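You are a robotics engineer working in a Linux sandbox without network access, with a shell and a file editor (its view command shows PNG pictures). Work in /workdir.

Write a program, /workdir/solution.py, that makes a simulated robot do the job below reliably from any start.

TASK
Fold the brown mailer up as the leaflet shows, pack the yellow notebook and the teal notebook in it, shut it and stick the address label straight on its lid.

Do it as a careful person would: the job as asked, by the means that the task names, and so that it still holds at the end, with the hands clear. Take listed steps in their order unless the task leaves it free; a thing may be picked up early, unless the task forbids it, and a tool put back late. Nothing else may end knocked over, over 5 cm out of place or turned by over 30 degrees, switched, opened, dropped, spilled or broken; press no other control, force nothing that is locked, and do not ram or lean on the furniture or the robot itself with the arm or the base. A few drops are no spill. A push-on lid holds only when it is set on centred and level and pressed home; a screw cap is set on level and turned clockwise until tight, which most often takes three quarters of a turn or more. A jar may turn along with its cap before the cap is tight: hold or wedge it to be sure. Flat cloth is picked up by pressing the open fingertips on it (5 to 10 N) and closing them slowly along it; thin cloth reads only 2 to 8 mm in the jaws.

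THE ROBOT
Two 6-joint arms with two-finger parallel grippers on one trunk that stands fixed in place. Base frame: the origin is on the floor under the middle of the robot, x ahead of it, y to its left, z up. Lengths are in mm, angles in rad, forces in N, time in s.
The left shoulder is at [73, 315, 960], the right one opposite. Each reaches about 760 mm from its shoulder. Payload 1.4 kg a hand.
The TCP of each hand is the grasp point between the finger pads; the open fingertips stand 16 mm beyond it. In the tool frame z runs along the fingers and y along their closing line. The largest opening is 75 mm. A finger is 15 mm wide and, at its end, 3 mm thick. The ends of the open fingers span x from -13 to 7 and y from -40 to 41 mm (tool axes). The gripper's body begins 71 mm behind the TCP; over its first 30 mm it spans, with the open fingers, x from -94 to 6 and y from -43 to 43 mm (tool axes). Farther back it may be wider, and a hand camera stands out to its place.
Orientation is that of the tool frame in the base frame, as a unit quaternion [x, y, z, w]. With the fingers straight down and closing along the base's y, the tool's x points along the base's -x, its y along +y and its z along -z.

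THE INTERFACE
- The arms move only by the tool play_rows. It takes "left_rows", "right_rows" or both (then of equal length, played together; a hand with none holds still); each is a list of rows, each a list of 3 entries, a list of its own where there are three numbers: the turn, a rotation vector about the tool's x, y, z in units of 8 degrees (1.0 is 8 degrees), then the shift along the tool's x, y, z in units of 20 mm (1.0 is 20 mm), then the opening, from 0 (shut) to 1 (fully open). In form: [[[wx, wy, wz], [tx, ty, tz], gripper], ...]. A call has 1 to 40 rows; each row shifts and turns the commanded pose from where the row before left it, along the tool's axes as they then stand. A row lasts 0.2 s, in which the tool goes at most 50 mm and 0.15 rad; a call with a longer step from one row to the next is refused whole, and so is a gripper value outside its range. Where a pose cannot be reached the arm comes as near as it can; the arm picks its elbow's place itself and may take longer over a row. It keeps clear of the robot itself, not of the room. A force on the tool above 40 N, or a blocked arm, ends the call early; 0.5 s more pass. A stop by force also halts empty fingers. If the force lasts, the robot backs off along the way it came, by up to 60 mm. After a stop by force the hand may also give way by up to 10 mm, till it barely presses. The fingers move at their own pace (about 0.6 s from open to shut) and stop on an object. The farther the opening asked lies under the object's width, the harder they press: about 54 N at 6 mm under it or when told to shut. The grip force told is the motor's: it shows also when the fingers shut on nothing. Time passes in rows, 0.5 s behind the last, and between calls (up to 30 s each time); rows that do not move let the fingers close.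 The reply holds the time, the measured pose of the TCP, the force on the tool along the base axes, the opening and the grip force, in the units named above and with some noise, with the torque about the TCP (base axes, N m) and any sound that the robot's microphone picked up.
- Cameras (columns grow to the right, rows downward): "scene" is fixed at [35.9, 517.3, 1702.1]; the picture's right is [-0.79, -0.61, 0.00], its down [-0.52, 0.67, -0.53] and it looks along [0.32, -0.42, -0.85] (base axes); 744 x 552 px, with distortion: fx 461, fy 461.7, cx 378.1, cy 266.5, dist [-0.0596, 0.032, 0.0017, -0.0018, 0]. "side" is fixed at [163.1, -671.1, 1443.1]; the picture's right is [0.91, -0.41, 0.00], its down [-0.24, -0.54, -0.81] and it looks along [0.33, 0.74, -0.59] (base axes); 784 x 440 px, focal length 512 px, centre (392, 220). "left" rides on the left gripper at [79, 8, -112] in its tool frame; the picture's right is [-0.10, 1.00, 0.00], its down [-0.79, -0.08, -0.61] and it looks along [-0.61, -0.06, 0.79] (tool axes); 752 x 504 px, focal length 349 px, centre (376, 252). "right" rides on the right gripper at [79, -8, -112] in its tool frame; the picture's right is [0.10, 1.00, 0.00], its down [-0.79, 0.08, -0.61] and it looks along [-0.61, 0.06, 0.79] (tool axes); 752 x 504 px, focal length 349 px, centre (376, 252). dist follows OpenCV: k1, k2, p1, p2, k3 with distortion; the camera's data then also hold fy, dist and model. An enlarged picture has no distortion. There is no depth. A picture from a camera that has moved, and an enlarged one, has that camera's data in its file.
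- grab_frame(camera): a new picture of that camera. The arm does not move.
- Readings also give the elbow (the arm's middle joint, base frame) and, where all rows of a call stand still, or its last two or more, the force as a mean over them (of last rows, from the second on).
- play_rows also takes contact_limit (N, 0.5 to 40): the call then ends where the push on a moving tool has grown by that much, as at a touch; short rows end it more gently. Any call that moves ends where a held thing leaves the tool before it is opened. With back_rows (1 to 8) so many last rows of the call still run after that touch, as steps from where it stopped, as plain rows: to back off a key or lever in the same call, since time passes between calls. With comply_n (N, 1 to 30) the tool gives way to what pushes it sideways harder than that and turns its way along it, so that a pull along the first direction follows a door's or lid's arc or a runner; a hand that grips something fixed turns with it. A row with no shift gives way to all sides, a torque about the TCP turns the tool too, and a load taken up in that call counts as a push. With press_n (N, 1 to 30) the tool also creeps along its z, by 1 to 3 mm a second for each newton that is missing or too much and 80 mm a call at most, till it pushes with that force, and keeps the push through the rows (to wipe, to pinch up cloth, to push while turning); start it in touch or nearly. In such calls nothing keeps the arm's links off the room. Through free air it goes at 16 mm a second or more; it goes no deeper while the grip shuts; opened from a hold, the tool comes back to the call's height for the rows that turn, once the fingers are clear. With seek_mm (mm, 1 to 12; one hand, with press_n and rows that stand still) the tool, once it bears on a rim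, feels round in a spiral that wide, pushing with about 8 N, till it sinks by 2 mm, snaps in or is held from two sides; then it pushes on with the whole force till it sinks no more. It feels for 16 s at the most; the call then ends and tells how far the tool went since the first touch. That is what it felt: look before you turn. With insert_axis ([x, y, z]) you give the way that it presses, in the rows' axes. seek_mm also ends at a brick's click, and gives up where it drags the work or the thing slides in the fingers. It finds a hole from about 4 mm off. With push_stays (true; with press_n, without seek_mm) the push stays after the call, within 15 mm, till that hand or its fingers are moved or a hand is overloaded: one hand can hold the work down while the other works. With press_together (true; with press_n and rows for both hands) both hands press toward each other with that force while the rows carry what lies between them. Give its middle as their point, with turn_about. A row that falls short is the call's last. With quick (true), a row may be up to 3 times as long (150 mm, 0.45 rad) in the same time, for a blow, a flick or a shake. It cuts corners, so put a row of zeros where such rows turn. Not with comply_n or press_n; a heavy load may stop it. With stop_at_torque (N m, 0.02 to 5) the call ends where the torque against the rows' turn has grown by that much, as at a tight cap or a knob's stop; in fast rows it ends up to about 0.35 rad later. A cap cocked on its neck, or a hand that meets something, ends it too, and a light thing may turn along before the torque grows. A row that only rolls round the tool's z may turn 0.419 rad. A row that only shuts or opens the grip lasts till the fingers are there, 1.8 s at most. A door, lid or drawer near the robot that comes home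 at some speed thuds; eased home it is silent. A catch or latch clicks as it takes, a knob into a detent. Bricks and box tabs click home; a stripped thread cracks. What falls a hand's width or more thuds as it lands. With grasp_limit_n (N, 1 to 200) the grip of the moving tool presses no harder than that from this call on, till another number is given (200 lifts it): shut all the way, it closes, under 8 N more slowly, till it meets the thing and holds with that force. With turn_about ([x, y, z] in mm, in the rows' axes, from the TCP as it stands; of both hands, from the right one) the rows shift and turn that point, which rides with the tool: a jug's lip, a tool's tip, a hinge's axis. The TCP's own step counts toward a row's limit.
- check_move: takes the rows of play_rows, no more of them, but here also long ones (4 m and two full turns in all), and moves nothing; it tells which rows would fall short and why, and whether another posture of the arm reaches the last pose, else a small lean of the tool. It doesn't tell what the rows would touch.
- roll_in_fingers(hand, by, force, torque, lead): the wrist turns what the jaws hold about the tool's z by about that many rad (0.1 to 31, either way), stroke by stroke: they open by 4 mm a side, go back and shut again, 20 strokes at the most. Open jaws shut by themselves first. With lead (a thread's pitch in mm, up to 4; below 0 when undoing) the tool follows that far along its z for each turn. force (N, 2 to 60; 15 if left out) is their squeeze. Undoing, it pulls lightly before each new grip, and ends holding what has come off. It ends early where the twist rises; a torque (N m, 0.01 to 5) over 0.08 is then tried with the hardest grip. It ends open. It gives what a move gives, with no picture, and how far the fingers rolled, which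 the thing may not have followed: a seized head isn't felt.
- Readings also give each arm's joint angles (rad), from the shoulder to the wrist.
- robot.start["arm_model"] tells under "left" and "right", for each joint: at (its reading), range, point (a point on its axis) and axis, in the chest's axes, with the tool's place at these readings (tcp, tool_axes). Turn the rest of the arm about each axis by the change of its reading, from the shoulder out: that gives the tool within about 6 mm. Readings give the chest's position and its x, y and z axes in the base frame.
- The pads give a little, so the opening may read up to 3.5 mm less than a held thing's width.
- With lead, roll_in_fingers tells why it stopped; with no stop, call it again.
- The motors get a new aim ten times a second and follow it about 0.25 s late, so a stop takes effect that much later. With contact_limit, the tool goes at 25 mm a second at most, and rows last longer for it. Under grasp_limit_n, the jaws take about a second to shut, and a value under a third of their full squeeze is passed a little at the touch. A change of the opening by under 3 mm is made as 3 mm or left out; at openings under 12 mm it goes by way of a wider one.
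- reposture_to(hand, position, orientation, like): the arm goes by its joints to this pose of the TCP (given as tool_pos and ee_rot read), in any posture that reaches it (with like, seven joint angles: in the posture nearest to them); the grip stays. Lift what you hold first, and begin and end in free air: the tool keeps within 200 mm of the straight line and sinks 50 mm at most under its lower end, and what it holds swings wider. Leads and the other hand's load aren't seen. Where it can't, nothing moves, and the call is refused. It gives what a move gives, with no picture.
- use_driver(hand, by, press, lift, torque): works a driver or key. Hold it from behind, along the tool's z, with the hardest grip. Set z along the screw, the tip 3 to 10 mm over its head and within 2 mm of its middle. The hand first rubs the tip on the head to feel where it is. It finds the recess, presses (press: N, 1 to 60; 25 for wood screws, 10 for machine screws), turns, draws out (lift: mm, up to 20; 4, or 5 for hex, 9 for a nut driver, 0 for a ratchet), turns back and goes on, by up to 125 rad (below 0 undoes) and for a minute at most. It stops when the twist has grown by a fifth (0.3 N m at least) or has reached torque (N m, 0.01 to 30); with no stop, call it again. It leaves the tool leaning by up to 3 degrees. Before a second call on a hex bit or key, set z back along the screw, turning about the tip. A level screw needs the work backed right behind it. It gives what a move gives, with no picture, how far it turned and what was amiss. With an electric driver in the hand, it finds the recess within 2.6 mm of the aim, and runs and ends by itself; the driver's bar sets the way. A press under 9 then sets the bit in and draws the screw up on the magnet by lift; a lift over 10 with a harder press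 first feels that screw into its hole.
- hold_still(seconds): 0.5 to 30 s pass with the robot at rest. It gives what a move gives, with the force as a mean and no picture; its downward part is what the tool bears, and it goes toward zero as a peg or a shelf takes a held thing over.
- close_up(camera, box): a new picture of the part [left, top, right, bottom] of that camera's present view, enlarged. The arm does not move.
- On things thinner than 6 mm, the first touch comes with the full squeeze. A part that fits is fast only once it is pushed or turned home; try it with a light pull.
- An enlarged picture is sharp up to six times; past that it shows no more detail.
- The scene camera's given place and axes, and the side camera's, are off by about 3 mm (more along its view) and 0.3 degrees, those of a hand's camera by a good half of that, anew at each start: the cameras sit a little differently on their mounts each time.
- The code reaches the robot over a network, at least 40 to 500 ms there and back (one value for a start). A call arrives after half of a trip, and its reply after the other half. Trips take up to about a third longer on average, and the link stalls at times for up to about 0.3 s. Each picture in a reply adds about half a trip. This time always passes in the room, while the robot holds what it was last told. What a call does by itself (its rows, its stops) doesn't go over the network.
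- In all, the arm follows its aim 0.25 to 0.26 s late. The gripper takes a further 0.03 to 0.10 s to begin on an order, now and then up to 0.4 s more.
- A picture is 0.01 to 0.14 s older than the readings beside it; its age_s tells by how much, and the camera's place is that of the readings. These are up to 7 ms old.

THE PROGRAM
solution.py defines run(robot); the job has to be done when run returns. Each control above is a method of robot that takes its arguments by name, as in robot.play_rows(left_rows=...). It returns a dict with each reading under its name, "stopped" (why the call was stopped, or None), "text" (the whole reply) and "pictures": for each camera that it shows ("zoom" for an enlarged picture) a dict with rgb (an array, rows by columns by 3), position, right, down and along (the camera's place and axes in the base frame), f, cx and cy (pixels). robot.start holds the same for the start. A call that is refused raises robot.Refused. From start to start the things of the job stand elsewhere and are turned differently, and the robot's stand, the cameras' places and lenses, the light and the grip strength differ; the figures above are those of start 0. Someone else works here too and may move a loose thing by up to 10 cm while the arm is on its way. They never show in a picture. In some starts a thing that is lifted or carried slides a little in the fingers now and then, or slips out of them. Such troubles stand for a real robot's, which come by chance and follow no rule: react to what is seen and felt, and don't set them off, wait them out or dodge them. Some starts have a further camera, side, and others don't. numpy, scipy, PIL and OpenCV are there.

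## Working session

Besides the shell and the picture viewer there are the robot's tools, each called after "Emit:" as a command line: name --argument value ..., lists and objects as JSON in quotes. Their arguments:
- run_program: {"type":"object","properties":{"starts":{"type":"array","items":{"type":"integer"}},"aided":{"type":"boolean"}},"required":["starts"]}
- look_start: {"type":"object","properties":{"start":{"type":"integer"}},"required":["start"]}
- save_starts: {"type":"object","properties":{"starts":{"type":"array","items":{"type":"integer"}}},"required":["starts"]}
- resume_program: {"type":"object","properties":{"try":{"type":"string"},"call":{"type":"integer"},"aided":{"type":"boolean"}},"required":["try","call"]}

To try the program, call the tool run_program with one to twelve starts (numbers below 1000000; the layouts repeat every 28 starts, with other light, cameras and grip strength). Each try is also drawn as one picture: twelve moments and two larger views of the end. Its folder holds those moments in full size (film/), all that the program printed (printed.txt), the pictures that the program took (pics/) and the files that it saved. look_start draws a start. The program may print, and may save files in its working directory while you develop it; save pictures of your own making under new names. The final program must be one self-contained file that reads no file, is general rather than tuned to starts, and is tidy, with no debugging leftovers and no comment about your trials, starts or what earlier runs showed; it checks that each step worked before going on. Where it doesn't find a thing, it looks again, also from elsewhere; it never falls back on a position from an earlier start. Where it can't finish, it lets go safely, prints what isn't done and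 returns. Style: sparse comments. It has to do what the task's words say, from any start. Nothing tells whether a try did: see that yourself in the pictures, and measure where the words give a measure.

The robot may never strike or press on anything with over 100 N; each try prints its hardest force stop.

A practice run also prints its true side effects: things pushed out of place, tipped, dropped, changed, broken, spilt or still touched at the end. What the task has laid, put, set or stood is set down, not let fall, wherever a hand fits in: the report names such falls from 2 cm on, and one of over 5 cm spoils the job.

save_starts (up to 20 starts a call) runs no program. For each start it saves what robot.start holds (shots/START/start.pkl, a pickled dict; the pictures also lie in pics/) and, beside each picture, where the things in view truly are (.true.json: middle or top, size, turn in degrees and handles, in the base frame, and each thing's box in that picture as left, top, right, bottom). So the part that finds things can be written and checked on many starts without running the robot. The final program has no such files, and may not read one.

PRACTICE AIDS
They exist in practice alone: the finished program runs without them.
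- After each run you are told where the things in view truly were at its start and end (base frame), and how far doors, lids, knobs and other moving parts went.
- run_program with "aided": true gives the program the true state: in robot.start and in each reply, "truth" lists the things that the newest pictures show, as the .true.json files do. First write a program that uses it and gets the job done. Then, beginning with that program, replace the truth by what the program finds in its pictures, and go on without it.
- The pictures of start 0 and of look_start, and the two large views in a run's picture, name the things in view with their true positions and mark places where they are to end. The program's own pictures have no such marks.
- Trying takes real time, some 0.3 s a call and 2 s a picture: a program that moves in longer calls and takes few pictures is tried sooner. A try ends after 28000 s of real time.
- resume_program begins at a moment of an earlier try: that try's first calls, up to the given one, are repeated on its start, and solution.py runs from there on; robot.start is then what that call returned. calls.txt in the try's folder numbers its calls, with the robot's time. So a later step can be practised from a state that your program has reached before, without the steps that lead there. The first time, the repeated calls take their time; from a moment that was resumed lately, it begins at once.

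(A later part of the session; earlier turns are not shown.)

```bash
cd /workdir && cat dev.py off.py mk.py st.py n.sh lg.py show.py draw.py ut.py
```

```text
import pickle, time, io, base64, zlib, traceback
_out=[]
def print(*a): _out.append(' '.join(str(x) for x in a))
class Log:
    def __init__(s,robot):
        s.r=robot; s.start=robot.start; s.Refused=robot.Refused; s.n=0; s.truth={}; s.fresh=set(); s.log=[('start',{},s.strip(robot.start))]
    def strip(s,r):
        s.fresh={t['name'] for t in r.get('truth',[])}
        for t in r.get('truth',[]): s.truth[t['name']]=t
        d={k:v for k,v in r.items() if k!='pictures'}
        d['pictures']={c:{k:v for k,v in p.items() if k!='rgb'} for c,p in r.get('pictures',{}).items()}
        return d
    def __getattr__(s,n):
        f=getattr(s.r,n)
        def g(**k):
            r=f(**k); s.n+=1
            for l in r.get('text','').split('\n'):
                if 'out of reach' in l or 'sound' in l or 'stopped' in l or 'heard' in l: print(f'  [{s.n}]',l[:12],'..',l[-110:])
            s.log.append((n,k,s.strip(r))); return r
        return g
def freeze(obj):
    class P(pickle.Pickler):
        def persistent_id(s,o):
            if isinstance(o,Log): return 'robot'
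            if isinstance(o,type) and globals().get(o.__name__) is o and o is not Rot: return 'c'+o.__name__
            if isinstance(o,np.ndarray) and o.size>150000: return 'big'
    b=io.BytesIO(); P(b,4).dump(obj); return zlib.compress(b.getvalue())
def thaw(data,robot):
    class U(pickle.Unpickler):
        def persistent_load(s,p): return robot if p=='robot' else None if p=='big' else globals()[p[1:]]
    return U(io.BytesIO(zlib.decompress(data))).load()
SHORT={'front wall':'front','back wall':'back','lid':'lid','tuck flap':'tuck'}
for _s,_t in (('right','R'),('left','L')):
    SHORT.update({_s+' '+a:b+_t for a,b in (('front ear','fear'),('back ear','bear'),('outer wall','outer'),('wall top','top'),('inner wall','inner'),('lid wing','wing'))})
def true_state(truth,fresh=None):
    m=truth['brown mailer']; A={}; P=[[0,0,0]]; Q=[m['centre']]
    for k,t in truth.items():
        if k[13:] in SHORT: A[SHORT[k[13:]]]=t['now']
    for k,t in truth.items():
        n=SHORT.get(k[13:])
        if n and PANELS[n][0]=='floor' and (fresh is None or k in fresh): P.append(PANELS[n][1]); Q.append(t['pivot'])
    P,Q=np.array(P,float),np.array(Q,float); y0=np.radians(m['yaw'])
    x,_=solve(lambda x:(apply(flat_pose(*x),P)-Q)[:,:2].ravel(),[*m['centre'][:2],y0],[.1,.1,.001],(np.r_[m['centre'][:2],y0],[9,9,.015]),scale=1)
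    return flat_pose(*x),A
def felt(a):
    links=a.links(a.q); tip=apply(links[-1]@a.tool,TIP)
    J=np.array([np.cross(T[:3,:3]@ax,tip-apply(T,p))/1000 for T,ax,p in zip(links,a.axes,a.points)])
    tau=a.STIFF*(a.ik(a.cmd)[0]-a.q-a.DRAG*a.way); w=1/(a.STIFF*a.DRAG)
    return np.linalg.lstsq(J*w[:,None],tau*w,rcond=None)[0]
class Dev(Job):
    G=np.eye(4); CAMS=('scene','side')
    def note(s,tag,*hands):
        r=s.rig.robot; rep=s.rig.reply; t=f"{tag} #{r.n} t={rep['t']:.0f}"
        if 'brown mailer' in r.truth:
            B,A=true_state(r.truth,r.fresh); B=s.G@B; m=r.truth['brown mailer']
            t+=f" B=({B[0,3]:.1f},{B[1,3]:.1f},{np.degrees(yaw_of(B)):.1f}"+(f" z{m['centre'][2]:.0f} t{m['tilt']}" if m['tilt'] or m['centre'][2]>762 else '')+") "
            old=s.__dict__.setdefault('said',{})
            t+=' '.join(f'{k}={v:.0f}' for k,v in A.items() if abs(v-old.get(k,0))>.9); old.update({k:v for k,v in A.items() if abs(v-old.get(k,0))>.9})
        for h in hands:
            a=s.rig[h]; R=s.B[:3,:3]
            e=(apply(a.true(),TIP)-apply(a.goal,TIP))@R if a.goal is not None else None
            t+=f" |{h[0]} e={e} F={felt(a)@R} w={a.width:.0f}"
        print(t)
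    def now(s):
        r=s.rig.robot
        if 'Fake' not in str(type(r.r)):
            B,A=true_state(r.truth,r.fresh); s.B=s.G@B; s.angles.update(A); s.update()
        return s.angles
    def snap(s,p=(0,30,30),size=260,cams=('scene','side')):
        for c in cams:
            if c in s.eyes.fixed or c in HANDS: s.eyes.shoot(c,apply(s.B,p),size)
    def fake_look(s):
        s.snap(size=330,cams=s.CAMS); r=s.rig.robot
        B,A=true_state(r.truth,r.fresh); s.B=s.G@B; s.angles.update(A); s.update()
    def fake_survey(s):
        r=s.rig.robot; s.snap(size=600); T=r.truth; s.G=s.B@inv(true_state(T)[0])
        f=lambda t:s.G@pose(rot(Z*np.radians(t['yaw'])),t['centre'])
        if 'sample holder' in T: s.rig.things['holder']=[(block((-52,52),(-60,60),(-16,17)),f(T['sample holder'])),(block((-35,35),(-73,73),(-8,86)),f(T['sample holder']))]
        if 'address label' in T: s.rig.things['feeder']=[(block((-60,60),(-45,100),(-75,1)),f(T['address label']))]
        s.update()
_shoot=Eyes.shoot
def shoot(eyes,camera,*a,**k):
    v=_shoot(eyes,camera,*a,**k); r=eyes.robot
    SHOTS.append(dict(n=r.n,camera=camera,T=v.T,gain=v.gain,q={h:(eyes.rig[h].q,eyes.rig[h].width,eyes.rig[h].errors) for h in HANDS},truth=dict(r.truth),fresh=r.fresh))
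    return v
SHOTS=[]; Eyes.shoot=shoot
def run(robot):
    robot=Log(robot); job=None
    try:
        if STATE:
            job,robot.n,robot.truth,done=thaw(base64.b64decode(STATE),robot); job.rig.take(robot.start); robot.strip(robot.start)
        else: job,done=Dev(robot),[]
        for step in STEPS[STEPS.index(done[-1])+1 if done else 0:]:
            print('==',step); t=time.time(); eval('job.'+step+('' if '(' in step else '()')); done.append(step)
            job.rig.take(robot.hold_still(seconds=.5)); job.note(f'done {time.time()-t:.0f}s')
            open(f'ck_{len(done)}_{robot.n}.pkl','wb').write(freeze((job,robot.n,robot.truth,done)))
    except Exception: print(traceback.format_exc()[-900:])
    finally:
        pickle.dump(robot.log,open('log.pkl','wb')); pickle.dump((SHOTS,job and job.G),open('shots.pkl','wb')); open('notes.txt','w').write('\n'.join(_out)+'\n')
"""off.py steps.py [run# [start] ck#] : dry run from a checkpoint"""
import sys,os,pickle,glob,json,mk,builtins
ck=mk.find(sys.argv[2:]) if __name__=='__main__' else None
from draw import *
exec(mk.source(sys.argv[1] if __name__=='__main__' else 'st.py',ck)); print=builtins.print
FAKE=globals().get('FAKE',[])
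Arm.bent=lambda a:a.goal if a.goal is not None else a.true()
class Fake:
    Refused=Exception
    def __init__(s,start): s.start=start; s.r=dict(start,stopped=None,text=''); s.r.pop('truth',None); s.T={}
    def play_rows(s,**k):
        r=s.r=dict(s.r)
        for h in HANDS:
            T=s.T.setdefault(h,Chain(h).fk(np.delete(r[h+'_joint angles'],2)))
            for w,t,g in k.get(h+'_rows',[]):
                if np.linalg.norm(t)*20>50.01 or np.linalg.norm(w)*np.radians(8)>.1501: print('  !! ROW TOO LONG',h)
                T=T@pose(rot(np.radians(8)*np.array(w)),20*np.array(t)); r[h+'_gripper_width']=75*g
            s.T[h]=T; r[h+'_joint angles']=np.insert(PL[h][0] if h in PL else Chain(h).ik(T)[0],2,0)
        r['t']+=.7+.2*len(k.get('left_rows') or k.get('right_rows')); return r
    def hold_still(s,**k): return s.r
PL={}; CM={}; WORST={}; BAD={}; FILM=[]
_drive=Rig.drive
def drive(rig,plans,*a,**k):
    for h in HANDS: PL.setdefault(h,(rig[h].q,rig[h].grip))
    for i in range(len(next(iter(plans.values())))):
        for h in plans: PL[h]=plans[h][i][:2]
        S={h:rig.body(h,*PL[h]) for h in HANDS}
        for h in plans: CM[h]=rig[h].command(plans[h][i][0],plans[h][i][2],0)
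        C={h:hand_solids(rig[h],CM.get(h,rig[h].cmd),PL[h][1],whole=True) for h in HANDS}
        v={'hands':(gap(S['left'],S['right']),10),'cmd hands':(gap(C['left'],C['right']),5),'cmd stand':(min(gap(C[h][:17],STAND) for h in plans),5),'cmd margin':(min(100*rig[h].margin(CM[h]) for h in plans),2)}
        for h in plans:
            v.update({f'{h} {n}':(gap(S[h][:17],p),10) for n,p in rig.things.items() if n!='mailer'})
            v.update({h+' table':(lowest(S[h])-760,-.5),h+' slack':(100*rig[h].slack(rig[h].true(PL[h][0]+rig[h].sag(PL[h][0]))),8)})
        for n,(x,lim) in v.items():
            if x<lim:
                if x<WORST.get(n,99): BAD[n]=(S,rig.things.get('mailer',[]))
                WORST[n]=round(float(min(x,WORST.get(n,99))),1)
    return _drive(rig,plans,*a,**k)
Rig.drive=drive
def note(s,tag,*h):
    if WORST: print(tag,'!!',WORST); WORST.clear()
    if tag!='end': FILM.append((tag,{h:s.rig.body(h) for h in HANDS},s.rig.things['mailer'],s.B))
def shot(tag,S,M,B,view): return draw([(S['left'][:17]+S['left'][20:],(200,120,90)),(S['right'][:17]+S['right'][20:],(110,190,110)),(M,(110,160,215))],B,view,title=tag)
Dev.now=lambda s:s.angles; Dev.note=note; Dev.snap=lambda *a,**k:None; Dev.look=Dev.fake_look=lambda s,*a,**k:(s.angles.update(FAKE.pop(0) if FAKE else {}),s.update())
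def why(rig,hand,station,mate,card):
    a=rig[hand]; T=inv(a.stand(a.errors))@station[0]; q=a.ik(T)[0]-a.errors[:6]; m=np.minimum(q-a.LO,a.HI-q)
    real,told=rig.bodies(hand,station)
    v={f'j{m.argmin()+1}':100*m.min(),'reach':100*(q[2]-.55) if a.ik(T)[1]<0 else -31-a.ik(T)[1]}
    v.update({n:gap(real[:17]+real[20:],p) for n,p in rig.things.items() if n!='mailer'})
    v.update(mate=gap(real[:17]+real[20:],mate[0]),cmdmate=gap(told[:19],mate[1][:19]),cmdstand=gap(told[:17],STAND),self=gap(told[:13],told[17:20]),table=lowest(real[8:17])-755,
        twist=200*(.42-np.linalg.norm(rotvec(real[8][1][:3,:3].T@told[8][1][:3,:3]))))
    for c in card: v['card '+[k for k in CARD if CARD[k].corners.shape==c[0].corners.shape and np.allclose(CARD[k].corners,c[0].corners)][0]]=5+2*gap(real[:17],[c])
    return {k:round(float(x)) for k,x in v.items() if x<12}
_fit=Mover.fit
def fit(rig,hand,make,best,spread):
    mark,x=_fit(rig,hand,make,best,spread)
    w=[why(rig,hand,*m) for m in make(*x)]
    if any(w): print('    why',w)
    return mark,x
Mover.fit=fit
def revive(ck):
    d=os.path.dirname(ck); n=int(ck[:-4].split('_')[-1]); L=pickle.load(open(d+'/log.pkl','rb'))
    robot=Log(Fake(L[0][2])); job,_,robot.truth,done=thaw(open(ck,'rb').read(),robot); robot.r.__init__(job.rig.reply); PL.clear(); CM.clear()
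    robot.r.T={h:job.rig[h].cmd for h in HANDS}
    return job,done
if __name__=='__main__':
    job,done=revive(ck)
    for step in STEPS[STEPS.index(done[-1])+1:]:
        t=time.time(); eval('job.'+step+('' if '(' in step else '()')); job.note('end'); print('==',step,f"{time.time()-t:.1f}s cpu, t={job.rig.reply['t']:.0f}")
    V=eval(os.environ.get('V','[(-60,25),(0,0),(-90,89)]'))
    if 'F' in os.environ: sheet([shot(*f,v) for f in eval('FILM['+os.environ['F']+']') for v in V],max(3,len(V)) if len(V)>1 else 4)
    elif BAD: sheet([shot(n,*b,job.B,v) for n,b in list(BAD.items())[:3] for v in V])
"""mk.py steps.py [run# [start] ck#]  -> solution.py"""
import sys,glob,base64
SRC='core model vis arm solid plan sight job'.split()
def source(steps,ck=None):
    st=base64.b64encode(open(ck,'rb').read()).decode() if ck else ''
    return ''.join(open(f'/workdir/{f}.py').read() for f in SRC+['dev'])+open(steps).read()+f'\nSTATE={st!r}\n'
def find(args):
    if not args: return None
    run=f'runs/{int(args[0]):03d}_'+(f'start{args[1]}' if len(args)>2 else '*')
    return glob.glob(f'{run}/ck_{args[-1]}_*.pkl')[0]
if __name__=='__main__':
    ck=find(sys.argv[2:]); open('solution.py','w').write(source(sys.argv[1],ck))
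    if ck: print('try',ck.split('/')[1],'call',ck[:-4].split('_')[-1])
STEPS=['calibrate','fake_survey','sides','pry_front','fold_back','fold_front','turn(400,35,-90)','fold_ears(1)','raise_side(1)','roll_side(1)']
FAKE=[{'back':8,'lid':1},{'back':90,'lid':1,'bearR':-20,'bearL':-20},{'front':90,'fearR':-20,'fearL':-20},{},{},{'outerR':12},{'outerR':90,'topR':90,'innerR':90,'front':85,'back':85,'fearR':90,'bearR':90},{},{'outerL':12},{}]
for d in $(ls -d /workdir/runs/$(ls /workdir/runs | tail -1 | cut -c1-3)_*); do echo "## $d"; python3 - $d/notes.txt <<'P'
import sys,re
last=None
for l in open(sys.argv[1]):
    l=re.sub(r' t=\d+','',l.rstrip()); m=re.search(r'B=\([^)]*\)',l)
    if m:
        if m[0]==last: l=l.replace(m[0],'')
        last=m[0]
    print(re.sub(r' +',' ',l).replace('[ ','['))
P
done
"""lg.py run# a b hand [tipy]: per call tip position in the blank frame"""
import sys,glob,pickle,numpy as np
sys.argv,args=sys.argv[:1],sys.argv[1:]
from off import *
d=sorted(glob.glob(f'runs/{args[0]}*'))[-1]; L=pickle.load(open(d+'/log.pkl','rb'))
ck=sorted(glob.glob(d+'/ck_*.pkl'),key=lambda f:int(f[:-4].split('_')[-1]))[-1]
job,n,truth,done=thaw(open(ck,'rb').read(),None); n0=int(open(d+'/solution.py').read().count('zzzz'))
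import re,base64
st=re.search(r"STATE='(.*)'",open(d+'/solution.py').read())[1]
n0=thaw(base64.b64decode(st),None)[1] if st else 0
a=job.rig[args[3]]; tip=np.array([0,float(args[4]) if len(args)>4 else 0,16]); T={}; old={}
for i,(name,k,r) in enumerate(L):
    for t in r.get('truth',[]): T[t['name']]=t
    if a.hand+'_joint angles' in r: a.update(r)
    if int(args[1])<=i+n0<=int(args[2]) and name=='play_rows':
        B,A=true_state({**truth,**T},{t['name'] for t in r.get('truth',[])}); B=job.G@B
        print(i+n0,len(k.get(a.hand+'_rows',[])),apply(inv(B)@a.true(),tip),'F',a.force@B[:3,:3],'w',a.width,{k:round(v) for k,v in A.items() if abs(v-old.get(k,v))>.9}); old=A
import sys,glob,cv2,numpy as np
from ut import grid
run=sorted(glob.glob('/workdir/runs/%s*'%(sys.argv[1] if sys.argv[1]!='l' else '')))[-1]
fs=[f for f in sorted(glob.glob(run+'/pics/*.png')) if '/000_' not in f]
if len(sys.argv)>2: fs=eval('fs['+sys.argv[2]+']') if ':' in sys.argv[2] else [fs[int(i)] for i in sys.argv[2].split(',')]
c=int(sys.argv[3]) if len(sys.argv)>3 else 3
W=int(sys.argv[4]) if len(sys.argv)>4 else 560
ims=[]
for f in fs:
    im=cv2.imread(f); im=(255*(im/255)**.75).astype(np.uint8); k=min(W/im.shape[1],W*.74/im.shape[0]); im=cv2.resize(im,None,fx=k,fy=k,interpolation=cv2.INTER_AREA)
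    o=np.zeros((int(W*.74)+1,W+1,3),np.uint8); o[:im.shape[0],:im.shape[1]]=im; cv2.putText(o,f.split('/')[-1][:-4],(5,18),0,.6,(0,0,255),2); ims.append(o)
cv2.imwrite('/workdir/v/a.jpg',grid(ims,c)); print(run,len(fs))
import numpy as np,cv2
from scipy.spatial import ConvexHull
def draw(groups,B,view=(-60,30),size=420,span=520,centre=(0,20,70),title=''):
    """groups: [(parts,colour)], seen in frame B from bearing/elevation"""
    a,e=np.radians(view); d=np.array([np.cos(a)*np.cos(e),np.sin(a)*np.cos(e),np.sin(e)]); r=np.array([-np.sin(a),np.cos(a),0]); u=np.cross(d,r)
    M=np.array([r,-u,d]); k=size/span; im=np.full((size,size,3),245,np.uint8); zb=np.full((size,size),-1e9); Bi=np.linalg.inv(B)
    for parts,col in groups:
        for s,T in parts:
            D=Bi@T; P=(s.corners@D[:3,:3].T+D[:3,3]-centre)@M.T; h=ConvexHull(P)
            for tri,eq in zip(h.simplices,h.equations):
                if eq[2]<=1e-3: continue
                q=P[tri,:2]*k+size/2; x0,y0=np.clip(q.min(0).astype(int)-1,0,size); x1,y1=np.clip(q.max(0).astype(int)+2,0,size)
                if x1<=x0 or y1<=y0: continue
                m=np.zeros((y1-y0,x1-x0),np.uint8); cv2.fillConvexPoly(m,np.int32((q-[x0,y0])*16),1,shift=4); yy,xx=np.nonzero(m); yy+=y0; xx+=x0
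                z=np.minimum(-(eq[0]*(xx-size/2)/k+eq[1]*(yy-size/2)/k+eq[3])/eq[2],P[tri,2].max()); ok=z>zb[yy,xx]
                zb[yy[ok],xx[ok]]=z[ok]; im[yy[ok],xx[ok]]=np.array(col)*(.62+.38*eq[:3]@[-.35,-.6,.72])
    cv2.putText(im,title,(4,14),0,.5,(0,0,0)); return im
def sheet(ims,c=3,name='v/a.jpg'):
    ims=list(ims)
    while len(ims)%c: ims.append(ims[0]*0+255)
    cv2.imwrite('/workdir/'+name,np.vstack([np.hstack(ims[i:i+c]) for i in range(0,len(ims),c)]))
import json,glob,pickle,numpy as np,cv2
np.set_printoptions(precision=1,suppress=True,linewidth=200)
def loadpic(path):
    p=json.load(open(path[:-4]+'.json'))
    p={k:(np.array(v,float) if isinstance(v,list) else v) for k,v in p.items()}
    p['rgb']=cv2.imread(path)[:,:,::-1].copy()
    return p
def start(n): return pickle.load(open(f'/workdir/shots/{n}/start.pkl','rb'))
def truth(n):
    th={}
    for f in glob.glob(f'/workdir/shots/{n}/pics/*.true.json'):
        for t in json.load(open(f))['things']: th[t['name']]=t
    return th
def project(p,X):
    X=np.asarray(X,float)-p['position']
    z=X@p['along']; x=X@p['right']/z; y=X@p['down']/z
    if 'dist' in p:
        k1,k2,p1,p2,k3=p['dist']; r2=x*x+y*y; g=1+k1*r2+k2*r2*r2+k3*r2**3
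        x,y=x*g+2*p1*x*y+p2*(r2+2*x*x), y*g+p1*(r2+2*y*y)+2*p2*x*y
    uv=np.stack([p['f']*x+p['cx'],p.get('fy',p['f'])*y+p['cy']],-1)
    uv[z<=0]=-1e4
    return uv
def ortho(p,o,ex,ey,w,h):
    u,v=np.meshgrid(np.arange(w),np.arange(h))
    X=np.array(o)+u[...,None]*np.array(ex)+v[...,None]*np.array(ey)
    uv=project(p,X).astype(np.float32)
    return cv2.remap(p['rgb'],uv[...,0],uv[...,1],cv2.INTER_CUBIC)
def save(n,im): cv2.imwrite('/workdir/v/'+n,np.ascontiguousarray(im[:,:,::-1]))
def grid(ims,c):
    ims=list(ims)
    while len(ims)%c: ims.append(ims[0]*0)
    return np.vstack([np.hstack(ims[i:i+c]) for i in range(0,len(ims),c)])
def plot(xs,ys,cols=None,title='',size=(330,250),line=False):
    im=np.full((size[1],size[0],3),255,np.uint8); xs=np.asarray(xs,float); ys=np.asarray(ys,float)
    x0,x1,y0,y1=xs.min(),xs.max()+1e-9,ys.min(),ys.max()+1e-9
    pts=np.c_[45+(xs-x0)/(x1-x0)*(size[0]-55),size[1]-25-(ys-y0)/(y1-y0)*(size[1]-50)].astype(int)
    for i,p in enumerate(pts): cv2.circle(im,p,3,(0,0,0) if cols is None else ((255,0,0) if cols[i]>0 else (0,0,255)),-1)
    if line: cv2.polylines(im,[pts],False,(100,100,100))
    for t,p in ((title,(60,14)),('%.2f'%y1,(0,28)),('%.2f'%y0,(0,size[1]-22)),('%.2f'%x0,(40,size[1]-5)),('%.2f'%x1,(size[0]-45,size[1]-5))): cv2.putText(im,t,p,0,.45,(0,0,0))
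    return im
```

```bash
cd /workdir && cat vis.py sight.py; cat runs/052_start19/notes.txt | tail -70
```

```text
def camera_pose(pic):
    U, _, V = np.linalg.svd(np.column_stack([pic['right'], pic['down'], pic['along']]))
    return pose(U @ V, pic['position'])


class View:
    """One picture with its camera; T is the camera's pose (right, down, along)."""

    def __init__(self, pic, gain=None):
        self.rgb = np.asarray(pic['rgb'], np.float32)
        self.T = camera_pose(pic)
        self.f = np.array([pic['f'], pic.get('fy') or pic['f']])
        self.c = np.array([pic['cx'], pic['cy']]) - 0.5
        self.dist = pic.get('dist')
        self.h, self.w = self.rgb.shape[:2]
        self.gain = self.balance() if gain is None else gain
        self.rgb = self.rgb * self.gain.astype(np.float32)
        r, g, b = cv2.GaussianBlur(self.rgb, (0, 0), 0.7).transpose(2, 0, 1)
        self.warm, self.light = r - b, (r + g + b) / 3
        self.card = (r - b > 0.24 * r) & (r - b < 0.66 * r) & (g > 0.62 * r) & (g < 0.9 * r) & (r > 45)

    def balance(self):
        px = self.rgb[::4, ::4].reshape(-1, 3)
        hi, lo = px.max(1), px.min(1)
        grey = px[(hi - lo < 0.24 * hi) & (hi > 70) & (hi < 250)]
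        if len(grey) < 200:
            return np.ones(3)
        grey = grey[grey[:, 1] >= np.percentile(grey[:, 1], 40)]
        return np.median(grey[:, 1:2] / grey, axis=0)

    def cover(self, parts, pad):
        """Where the solids show in the picture."""
        mask = np.zeros((self.h, self.w), np.uint8)
        for solid, T in parts:
            C = apply(inv(self.T) @ T, solid.points)
            C = C[C[:, 2] > 25]
            if len(C) > 2:
                cv2.fillConvexPoly(mask, cv2.convexHull(np.int32(C[:, :2] / C[:, 2:] * self.f + self.c)), 1)
        return cv2.dilate(mask, np.ones((2 * pad + 1, 2 * pad + 1))).astype(np.float32)

    def project(self, P, T=None):
        T = self.T if T is None else T
        C = (np.asarray(P, float) - T[:3, 3]) @ T[:3, :3]
        xy = C[..., :2] / np.maximum(C[..., 2:], 1)
        if self.dist is not None:
            k1, k2, p1, p2, k3 = self.dist
            x, y = xy[..., 0], xy[..., 1]
            r2 = x * x + y * y
            g = 1 + k1 * r2 + k2 * r2 ** 2 + k3 * r2 ** 3
            xy = np.stack([x * g + 2 * p1 * x * y + p2 * (r2 + 2 * x * x), y * g + p1 * (r2 + 2 * y * y) + 2 * p2 * x * y], -1)
        return xy * self.f + self.c

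    def inside(self, uv, pad=0):
        return (uv[..., 0] >= pad) & (uv[..., 0] < self.w - 1 - pad) & (uv[..., 1] >= pad) & (uv[..., 1] < self.h - 1 - pad)


def sample(image, uv, border=0):
    uv = np.clip(uv, -1e4, 1e4).astype(np.float32)
    flat = uv.reshape(-1, uv.shape[-2], 2) if uv.ndim > 2 else uv[None]
    out = cv2.remap(image.astype(np.float32), flat[..., 0], flat[..., 1], cv2.INTER_LINEAR, borderValue=(border,) * 4)
    return out.reshape(uv.shape[:-1] + image.shape[2:])


def nudge(T, d):
    """T turned by d[:3] (rad) and shifted by d[3:] (mm), both in its own axes."""
    return T @ pose(rot(d[:3]), d[3:])


def solve(residual, x, steps, prior=None, scale=1.0, rounds=3):
    """Robust Gauss-Newton; prior is (mean, sigma). Returns the estimate and its information matrix."""
    x = np.array(x, float)
    mean, sigma = prior if prior is not None else (x.copy(), np.asarray(steps) * 1e4)
    for _ in range(rounds):
        r = residual(x)
        J = np.column_stack([(residual(x + e * s) - r) / s for e, s in zip(np.eye(len(x)), steps)])
        w = 1 / (1 + (r / scale) ** 2) ** 2 / scale ** 2
        H = J.T @ (J * w[:, None]) + np.diag(1 / np.asarray(sigma) ** 2)
        x -= np.linalg.solve(H, J.T @ (w * r) + (x - mean) / np.asarray(sigma) ** 2)
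    return x, H


def _cut_edges(step=4.0):
    """Points on the cut edges of each panel, with the outward direction there."""
    out = {}
    for name, (_, _, _, poly) in PANELS.items():
        pts, nrm = [], []
        for a, b in zip(poly, np.roll(poly, -1, 0)):
            L = np.linalg.norm(b - a)
            n = np.cross((b - a) / L, Z)
            k = max(1, int(L / step))
            for p in a + (b - a) * (np.arange(k)[:, None] + 0.5) / k:
                probe = tuple((p + 0.6 * n)[:2])
                if all(cv2.pointPolygonTest(o[3][:, :2].astype(np.float32), probe, False) < 0 for o in PANELS.values()):
                    pts.append(p)
                    nrm.append(n)
        out[name] = (np.reshape(pts, (-1, 3)), np.reshape(nrm, (-1, 3)))
    return out


CUT = _cut_edges()


def _flat_outline():
    P = np.vstack([c[0] for c in CUT.values()])
    N = np.vstack([c[1] for c in CUT.values()])
    ax, ay = np.abs(P[:, 0]), np.abs(P[:, 1])
    keep = ~((ax < 150) & (ay > 61) & (ay < 67)) & ~((ax > 198) & (np.abs(ay - 33) < 14))
    return P[keep] + 1.5 * Z, N[keep]


FLAT, FLAT_OUT = _flat_outline()


def find_edges(view, signal, uv, normal, reach, least):
    """Offsets along the normals (px) of the steepest fall of signal, and whether there is one."""
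    t = np.arange(-reach - 1, reach + 1.1, 0.5 if reach < 8 else 1.0)
    line = uv[:, None] + t[None, :, None] * normal[:, None]
    v = sample(signal, line)
    fall = (v[:, :-2] - v[:, 2:]) / (t[2] - t[0])
    fall[(sample(view.hidden, line[:, 1:-1], 1) > 0.01)] = 0
    i = np.argmax(fall * (1 - 0.5 * (t[1:-1] / (reach + 1)) ** 2), 1).clip(1, fall.shape[1] - 2)
    k = np.arange(len(uv))
    a, b, c = fall[k, i - 1], fall[k, i], fall[k, i + 1]
    shift = np.clip((a - c) / np.minimum(a - 2 * b + c, -1e-6) / 2, -1, 1)
    return t[1:-1][i] + shift * (t[1] - t[0]), (b > least) & (a != 0) & (c != 0)


def plane(z, x=(-100, 1100), y=(-700, 700), mm=4.0):
    xs, ys = np.meshgrid(np.arange(*x, mm), np.arange(*y, mm))
    return np.stack([xs, ys, np.full(xs.shape, z)], -1)


def flat_pose(x, y, yaw):
    return pose(rot(Z * yaw), [x, y, TABLE + 1.5])


def yaw_of(T):
    return np.arctan2(T[1, 0], T[0, 0])


def find_flat_blank(views):
    """Rough pose of the flat blank, and how well it matches (1 is a perfect match in one view)."""
    grid, n = plane(TABLE), 82
    seen = sum(sample(np.where(v.hidden > 0, 0, 2.0 * v.card - 1), v.project(grid)) for v in views)
    best = (-np.inf, None)
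    for yaw in np.radians(np.arange(0, 360, 3)):
        shape = np.zeros((2 * n + 1, 2 * n + 1), np.uint8)
        for *_, outline in PANELS.values():
            cv2.fillPoly(shape, [np.int32(((outline @ rot(Z * yaw).T)[:, :2] / 4 + n) * 16)], 1, shift=4)
        shape = 2 * shape.astype(np.float32) - cv2.dilate(shape, cv2.getStructuringElement(cv2.MORPH_ELLIPSE, (13, 13)))
        score = cv2.matchTemplate(seen, shape, cv2.TM_CCORR) / np.abs(shape).sum()
        i, j = np.unravel_index(score.argmax(), score.shape)
        if score[i, j] > best[0]:
            best = (score[i, j], flat_pose(*grid[i + n, j + n, :2], yaw))
    return best


def across(view, P, along, out, T=None):
    """Picture positions of edge points, with the edges' normals there that point to the side of out."""
    uv = view.project(P, T)
    t = view.project(P + along, T) - uv
    n = np.c_[t[:, 1], -t[:, 0]] / np.maximum(np.linalg.norm(t, axis=1, keepdims=True), 1e-6)
    return uv, n * np.where(((view.project(P + out, T) - uv) * n).sum(1, keepdims=True) < 0, -1, 1)


def match_outline(view, B, T, reach):
    """The flat blank's outline in a view: model points, where they show, and the normals."""
    out = FLAT_OUT @ B[:3, :3].T
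    uv, n = across(view, apply(B, FLAT), np.cross(Z, out), out, T)
    shift, ok = find_edges(view, view.warm, uv, n, reach, 5 if view.f[0] < 600 else 3)
    ok &= view.inside(uv, 3)
    return FLAT[ok], (uv + shift[:, None] * n)[ok], n[ok]


def align(view, B, reaches):
    """Matches the outline while the camera is let go where the picture says."""
    T = view.T
    for reach in reaches:
        P, seen, n = match = match_outline(view, B, T, reach)
        if len(P) < 30:
            return None
        miss = lambda d: ((view.project(apply(B, P), nudge(T, d)) - seen) * n).sum(1)
        d, _ = solve(miss, np.zeros(6), [1e-4] * 3 + [0.05] * 3, (np.zeros(6), [0.03] * 3 + [6] * 3), max(reach / 2, 1))
        good = (np.abs(miss(d)) < 1.2).sum()
        T = nudge(T, d)
    return match if good > max(60, 0.7 * len(P)) else None


class Eyes:
    """Takes pictures with true camera poses, and learns those poses from the flat blank."""

    def __init__(self, rig):
        self.rig, self.robot = rig, rig.robot
        self.fixed = {c: View(p) for c, p in rig.robot.start['pictures'].items() if c not in HANDS}
        self.offsets = {c: np.eye(4) for c in self.fixed}

    def shoot(self, camera, around=None, size=260.0):
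        """A new view; of a fixed camera enlarged about a point, if one is given."""
        rig = self.rig
        if around is not None and camera in self.fixed:
            whole = self.fixed[camera]
            T = self.offsets[camera] @ whole.T
            half = max(size * whole.f[0] / np.linalg.norm(around - T[:3, 3]), 45) * np.array([1, 0.8])
            uv = np.clip(whole.project(around, T), half, [whole.w, whole.h] - half)
            box = np.clip(np.r_[uv - half, uv + half], 0, [whole.w, whole.h] * 2)
            view = View(self.robot.close_up(camera=camera, box=[int(v) for v in box])['pictures']['zoom'], whole.gain)
        else:
            view = View(self.robot.grab_frame(camera=camera)['pictures'][camera])
        view.camera, view.told = camera, view.T
        if camera in HANDS:
            view.q = rig[camera].loaded()
        self.place(view)
        view.parts = [part for h in HANDS for part in rig.body(h, opening=rig[h].width / 75)[:9 if h == camera else None]]
        view.hidden = view.cover(view.parts, 4)
        return view

    def place(self, view):
        view.T = self.rig[view.camera].camera(view.q) if view.camera in HANDS else self.offsets[view.camera] @ view.told

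    def look_pose(self, hand, target, direction, distance, turn):
        """The tool pose from which the free part of the hand's picture shows the target."""
        R = aim(direction, [np.cos(turn), np.sin(turn), 0]) @ rot(Y * 0.33)
        return pose(R, target - unit(direction) * distance - R @ self.rig[hand].mount[:3, 3])

    def tour(self, hand, target, count):
        """Poses that show the target from postures as different as can be."""
        rig, arm, found = self.rig, self.rig[hand], []
        around = rig.around(hand)
        for _ in range(3000):
            way = np.r_[RANDOM.uniform(-0.9, 0.9, 2), -1]
            T = self.look_pose(hand, target + RANDOM.uniform(-40, 40, 3) * [1, 1, 0], way, RANDOM.uniform(270, 400), RANDOM.uniform(0, 2 * np.pi))
            if len(found) < 70 and arm.slack(T) > 0.15 and rig.room(hand, arm.joints_for(T), 0, around) >= 25:
                found.append((arm.joints_for(T), T))
        chosen = [(arm.q, None)]
        for _ in range(min(count, len(found))):
            chosen.append(max(found, key=lambda f: min(np.linalg.norm((f[0] - c[0]) * [2, 2, 2, 1, 1, 0.7]) for c in chosen)))
        order, left = chosen[:1], chosen[1:]
        while left:
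            order.append(left.pop(int(np.argmin([np.abs(c[0] - order[-1][0]).sum() for c in left]))))
        return [T for _, T in order[1:]]

    def fit_arm(self, hand, B, matches):
        arm = self.rig[hand]
        miss = lambda e: np.concatenate([((v.project(apply(B, P), arm.camera(v.q, e)) - seen) * n).sum(1) for v, (P, seen, n) in matches])
        for scale in (30, 6, 2):
            arm.errors, _ = solve(miss, arm.errors, arm.SIGMA * 1e-3, (np.zeros(18), arm.SIGMA), scale)

    def fit_all(self, B, matches):
        """Both arms' errors, the fixed cameras and the blank's pose together."""
        rig, cameras = self.rig, list(self.fixed)

        def unpack(x):
            moves = {c: nudge(self.fixed[c].T, x[39 + 6 * i:45 + 6 * i]) @ inv(self.fixed[c].T) for i, c in enumerate(cameras)}
            return flat_pose(*x[36:39]), dict(zip(HANDS, (x[:18], x[18:36]))), moves

        def miss(x):
            B, errors, moves = unpack(x)
            at = lambda v: rig[v.camera].camera(v.q, errors[v.camera]) if v.camera in HANDS else moves[v.camera] @ v.told
            return np.concatenate([((v.project(apply(B, P), at(v)) - seen) * n).sum(1) for v, (P, seen, n) in matches])

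        sigma = np.r_[Arm.SIGMA, Arm.SIGMA, 100, 100, 1, ([0.006] * 3 + [3, 3, 6]) * len(cameras)]
        mean = np.r_[np.zeros(36), B[:2, 3], yaw_of(B), np.zeros(6 * len(cameras))]
        x = np.r_[rig['left'].errors, rig['right'].errors, mean[36:]]
        for scale in (12, 3):
            x, _ = solve(miss, x, sigma * 1e-3, (mean, sigma), scale)
        B, errors, self.offsets = unpack(x)
        for h in HANDS:
            rig[h].errors, rig[h].goal = errors[h], None
        return B, np.median(np.abs(miss(x)))

    def calibrate(self):
        """Returns the blank's pose and the views taken."""
        rig = self.rig
        rig.things['unseen'] = [(block((200, 900), (-600, 600), (700, 865), 40), np.eye(4)), (block((620, 900), (-600, 600), (700, 1020), 40), np.eye(4))]
        for h in HANDS:
            rig.park(h)
        views = [self.shoot(c) for c in (*self.fixed, *HANDS)]
        score, B = find_flat_blank(views)
        if score < 0.5:
            raise Stuck('the flat mailer is not in sight')
        middle, matches = apply(B, [0, 50, 0]), []
        for c in self.fixed:
            views.append(self.shoot(c, middle, 310))
            matches.append((views[-1], align(views[-1], B, (24, 16, 10, 6, 4, 3))))
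        for h in HANDS:
            mine = []
            for T in self.tour(h, middle, 9):
                rig.travel(h, T, 0, rest=3)
                views.append(self.shoot(h))
                match = align(views[-1], B, (40, 30, 20, 12, 8, 5, 3, 2)[2 * (len(mine) > 2):])
                if match:
                    mine.append((views[-1], match))
                    self.fit_arm(h, B, mine)
                print('cal', h, match and len(match[0]))  #DEV
            if len(mine) < 4:
                raise Stuck(f'the {h} camera does not show the mailer well enough')
            matches += mine
            rig.park(h)
        B, miss = self.fit_all(B, [m for m in matches if m[1]])
        for view in views:
            self.place(view)
        B, miss = self.fit_all(B, [(v, match_outline(v, B, v.T, 3)) for v in views])
        print('cal', B[:2, 3], np.degrees(yaw_of(B)), miss)  #DEV
        for view in views:
            self.place(view)
        del rig.things['unseen']
        return B, views
sweep 88 lag -0 rho 168/166 R 1.6 #94 t=207 B=(404.6,119.6,162.9) lid=17 back=76 tuck=2
sweep 105 lag 0 rho 138/136 R 1.5 #95 t=209 B=(404.6,119.6,162.9) lid=15 back=95
slid #96 t=213 B=(404.6,119.6,162.9) lid=6 back=134 |r e=[-1.6  1.6 -5.1] F=[ 0.5 -0.9 -5.1] w=0 |l e=[-0.  -2.4 -7.4] F=[  0.9   0.2 -20.3] w=0
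sweep 142 lag 7 rho 32/36 R 6.0 #97 t=214 B=(404.6,119.6,162.9) bearR=-4 back=137
sweep 147 lag 10 rho 33/36 R 6.5 #98 t=215 B=(404.6,119.6,162.9) bearR=-9 back=140
sweep 149 lag 11 rho 34/36 R 7.2 #99 t=216 B=(404.6,119.7,162.9) bearR=-14 back=141
sweep 150 lag 11 rho 33/36 R 8.0 #100 t=217 B=(404.6,119.7,162.9) bearR=-17 back=142
sweep 151 lag 11 rho 34/36 R 8.8 #101 t=218 B=(404.6,119.7,162.9) bearR=-18 lid=5
sweep 152 lag 12 rho 34/36 R 9.6 #102 t=219 B=(404.6,119.7,162.9) bearR=-21 lid=4 back=144
sweep 152 lag 11 rho 34/36 R 10.5 #103 t=220 B=(404.6,119.7,162.9) bearR=-23 lid=3
over #104 t=230 B=(404.8,120.0,162.6) bearR=-25 back=145 |r e=[-1.6  6.8  0.3] F=[  0.2  -8.6 -12.8] w=0 |l e=[ 0.  -2.6 -7.5] F=[  0.7   1.  -21.1] w=0
done 139s #109 t=240 B=(404.8,120.0,162.6) lid=5 back=86
== fold_front
fit right [ 41.5   5.4 192.1  32.4  -0.4] 20.0
touch #115 t=260 B=(404.8,120.0,162.6) bearR=-11 |l e=[ 2.4  0.7 -0.5] F=[ 0.   4.2 -0.4] w=0 |r e=[ 3.5  4.2 -3.4] F=[ -0.2  -4.5 -26.3] w=0
sweep 32 lag -2 rho 43/42 R 5.0 #116 t=262 B=(404.8,120.0,162.6) front=36
sweep 49 lag 9 rho 42/39 R 4.9 #117 t=263 B=(404.8,120.0,162.6) front=45
sweep 56 lag 1 rho 40/39 R 5.6 #118 t=264 B=(404.8,120.0,162.6) front=59
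sweep 71 lag -5 rho 37/38 R 5.7 #119 t=265 B=(404.8,120.0,162.4) front=77
sweep 92 lag 0 rho 37/37 R 5.3 #120 t=266 B=(404.8,120.0,162.4) front=90
sweep 108 lag -1 rho 36/36 R 5.3 #121 t=267 B=(404.8,120.0,162.4) front=107
sweep 124 lag -5 rho 37/36 R 5.3 #122 t=268 B=(404.8,120.0,162.4) front=126
sweep 145 lag 7 rho 37/36 R 4.9 #123 t=270 B=(404.8,120.0,162.4) fearR=-4 front=137 fearL=-4
sweep 154 lag 12 rho 37/36 R 5.5 #124 t=270 B=(404.8,120.0,162.4) fearR=-10 front=140 fearL=-10
sweep 155 lag 12 rho 38/36 R 6.4 #125 t=271 B=(404.8,120.0,162.4) fearR=-14 front=142 fearL=-14
sweep 155 lag 13 rho 39/36 R 7.2 #126 t=272 B=(404.8,120.0,162.4) fearR=-16 fearL=-16
sweep 155 lag 12 rho 38/36 R 8.1 #127 t=273 B=(404.8,120.0,162.4) fearR=-18 front=143 fearL=-18
sweep 155 lag 11 rho 38/36 R 9.0 #128 t=274 B=(404.8,120.0,162.4) fearR=-22 front=144 fearL=-22
over #129 t=283 B=(404.8,120.0,162.4) fearR=-27 front=146 fearL=-27 |l e=[ 2.2 -1.1  3.4] F=[ -0.5   4.3 -10.5] w=0 |r e=[ 3.4  4.  -3.4] F=[ -0.2  -4.5 -26.3] w=0
done 50s #134 t=291 B=(404.7,119.9,162.3) fearR=-12 back=85 front=87 fearL=-12
== turn(400,35,-90)
fit left [ 27.1 -11.5  19.4  13. ] 3.2
fit right [-51.1  25.   13.   15.4] -20.4
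fit left [ 0.4 -5.1  7.2  4.4] 20.0
gripped #138 t=310 B=(404.6,119.8,162.2) back=84 front=92 bearL=-11 |l e=[ 1.8 -0.4 -3.1] F=[-0.2  0.2  2. ] w=3
fit left [23.7 -7.5 -7.4  5.9] 20.0
gripped #147 t=331 B=(400.8,56.0,-117.1) back=82 front=93 |l e=[ 0.3  1.3 -3.2] F=[-0.  -0.3  1.2] w=3
done 50s #154 t=342 B=(401.1,35.0,-90.2) front=87
== fold_ears(1)
fit right [147.9  33.7 218.9   0.2] 20.0
fit right [146.3  18.3 228.   -0. ] 20.0
fit left [-42.1 -20.4  34.5  20.7 311.4] 20.0
ear #160 t=376 B=(401.2,35.0,-90.2) bearR=147 back=79 |r e=[-0.3  4.7  1.8] F=[-0.7  0.5 -0.9] w=0
ear #164 t=392 B=(401.4,34.8,-90.1) fearR=145 bearR=86 front=81 |r e=[ 0.4 -2.2 -1.3] F=[-0.6 -0.5 -0.2] w=0
done 62s #168 t=396 B=(401.4,34.8,-90.1) fearR=84
== raise_side(1)
pried #172 t=408 B=(405.0,37.4,-87.7 z765 t2) outerR=1 outerL=2 |r e=[  1.6   0.6 -10.6] F=[-6.4  0.1  2.4] w=75
let go #173 t=410 B=(407.4,39.6,-86.2) back=81
pried #176 t=419 B=(407.6,39.6,-86.0) outerR=25 topR=13 innerR=12 back=79 |r e=[-3.1  0.7 -0.3] F=[-3.8  0.1 -0.5] w=75
let go #177 t=421 B=(407.6,39.6,-86.0) outerR=10 topR=1 innerR=1
under #181 t=426 B=(407.8,39.6,-86.0)  |r e=[ 2.5 -0.  -1.3] F=[-0.6  0.1 -0.5] w=0 |l e=[-5.7 -4.9 -3.9] F=[  1.8  -0.2 -20.4] w=0
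sweep 31 lag -0 rho 89/86 R 1.8 #182 t=428 B=(407.8,39.6,-86.0) outerR=25 topR=8 innerR=7
sweep 52 lag -1 rho 87/84 R 1.7 #183 t=430 B=(407.8,39.6,-86.0) outerR=44 topR=11 innerR=10
sweep 73 lag -2 rho 86/85 R 1.6 #184 t=431 B=(407.8,39.6,-86.0) outerR=69 topR=8 innerR=6
sweep 90 lag -1 rho 81/80 R 1.3 #185 t=432 B=(407.8,39.6,-86.0) fearR=89 bearR=89 outerR=86
done 46s #188 t=434 B=(407.8,39.6,-86.0) 
== roll_side(1)
roll 90 #189 t=436 B=(407.8,39.6,-86.0) outerR=88 topR=6 innerR=5 |r e=[-3.7  2.6  1.2] F=[-1.1 -0.5  0.5] w=52
roll 120 #190 t=437 B=(407.8,39.6,-86.0) fearR=106 bearR=104 outerR=93 topR=17 innerR=12 |r e=[-1.4  1.8  1.7] F=[-1.9 -0.1 -1.6] w=52
roll 150 #191 t=438 B=(407.8,39.6,-86.0) topR=50 |r e=[-2.5  1.9  0.5] F=[-0.7 -0.4 -1.9] w=52
roll 170 #192 t=439 B=(407.8,39.6,-86.0) topR=67 innerR=15 |r e=[-1.7  1.8  0.5] F=[-0.4 -0.5 -2. ] w=52
roll 180 #193 t=440 B=(407.8,39.6,-86.0) fearR=106 bearR=103 innerR=21 |r e=[-2.   2.   4.5] F=[-0.7  0.  -4.2] w=52
wipe 0 #196 t=442 B=(407.8,39.6,-86.0) topR=66 innerR=25 |r e=[0.2 1.8 2.7] F=[-1.   0.  -4.9] w=51
wipe 15 #197 t=444 B=(407.8,39.6,-86.0) fearR=103 bearR=101 topR=60 innerR=44 |r e=[0.1 1.4 4.2] F=[-1.1  0.3 -5.5] w=52
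wipe 35 #198 t=445 B=(407.8,39.6,-86.0) fearR=96 bearR=96 outerR=91 topR=62 innerR=64 back=81 |r e=[-1.4  2.3  2.9] F=[-0.4  0.3 -4.3] w=35
  [199] stopped in r .. stopped in row 3 (right hand): the held thing left the tool; the commanded pose is now the measured one
wipe 55 #199 t=447 B=(407.8,39.6,-86.0) fearR=94 bearR=94 topR=61 innerR=80 |r e=None F=[-0.1 -0.4  1.5] w=27
wipe 70 #200 t=448 B=(407.8,39.8,-85.9) fearR=93 bearR=93 innerR=95 back=82 |r e=[-2.4  3.9  8.5] F=[-1.   0.4 -5. ] w=20
shut #203 t=450 B=(407.8,40.4,-85.9) fearR=90 bearR=90 outerR=90 topR=66 innerR=113 front=83 |r e=[1.9 3.5 6.6] F=[-1.2  0.3 -4.2] w=9
done 33s #209 t=457 B=(407.4,26.6,-87.2 z794 t12) fearR=88 bearR=87 outerR=76 topR=37 innerR=84 front=87 outerL=4 topL=3
```

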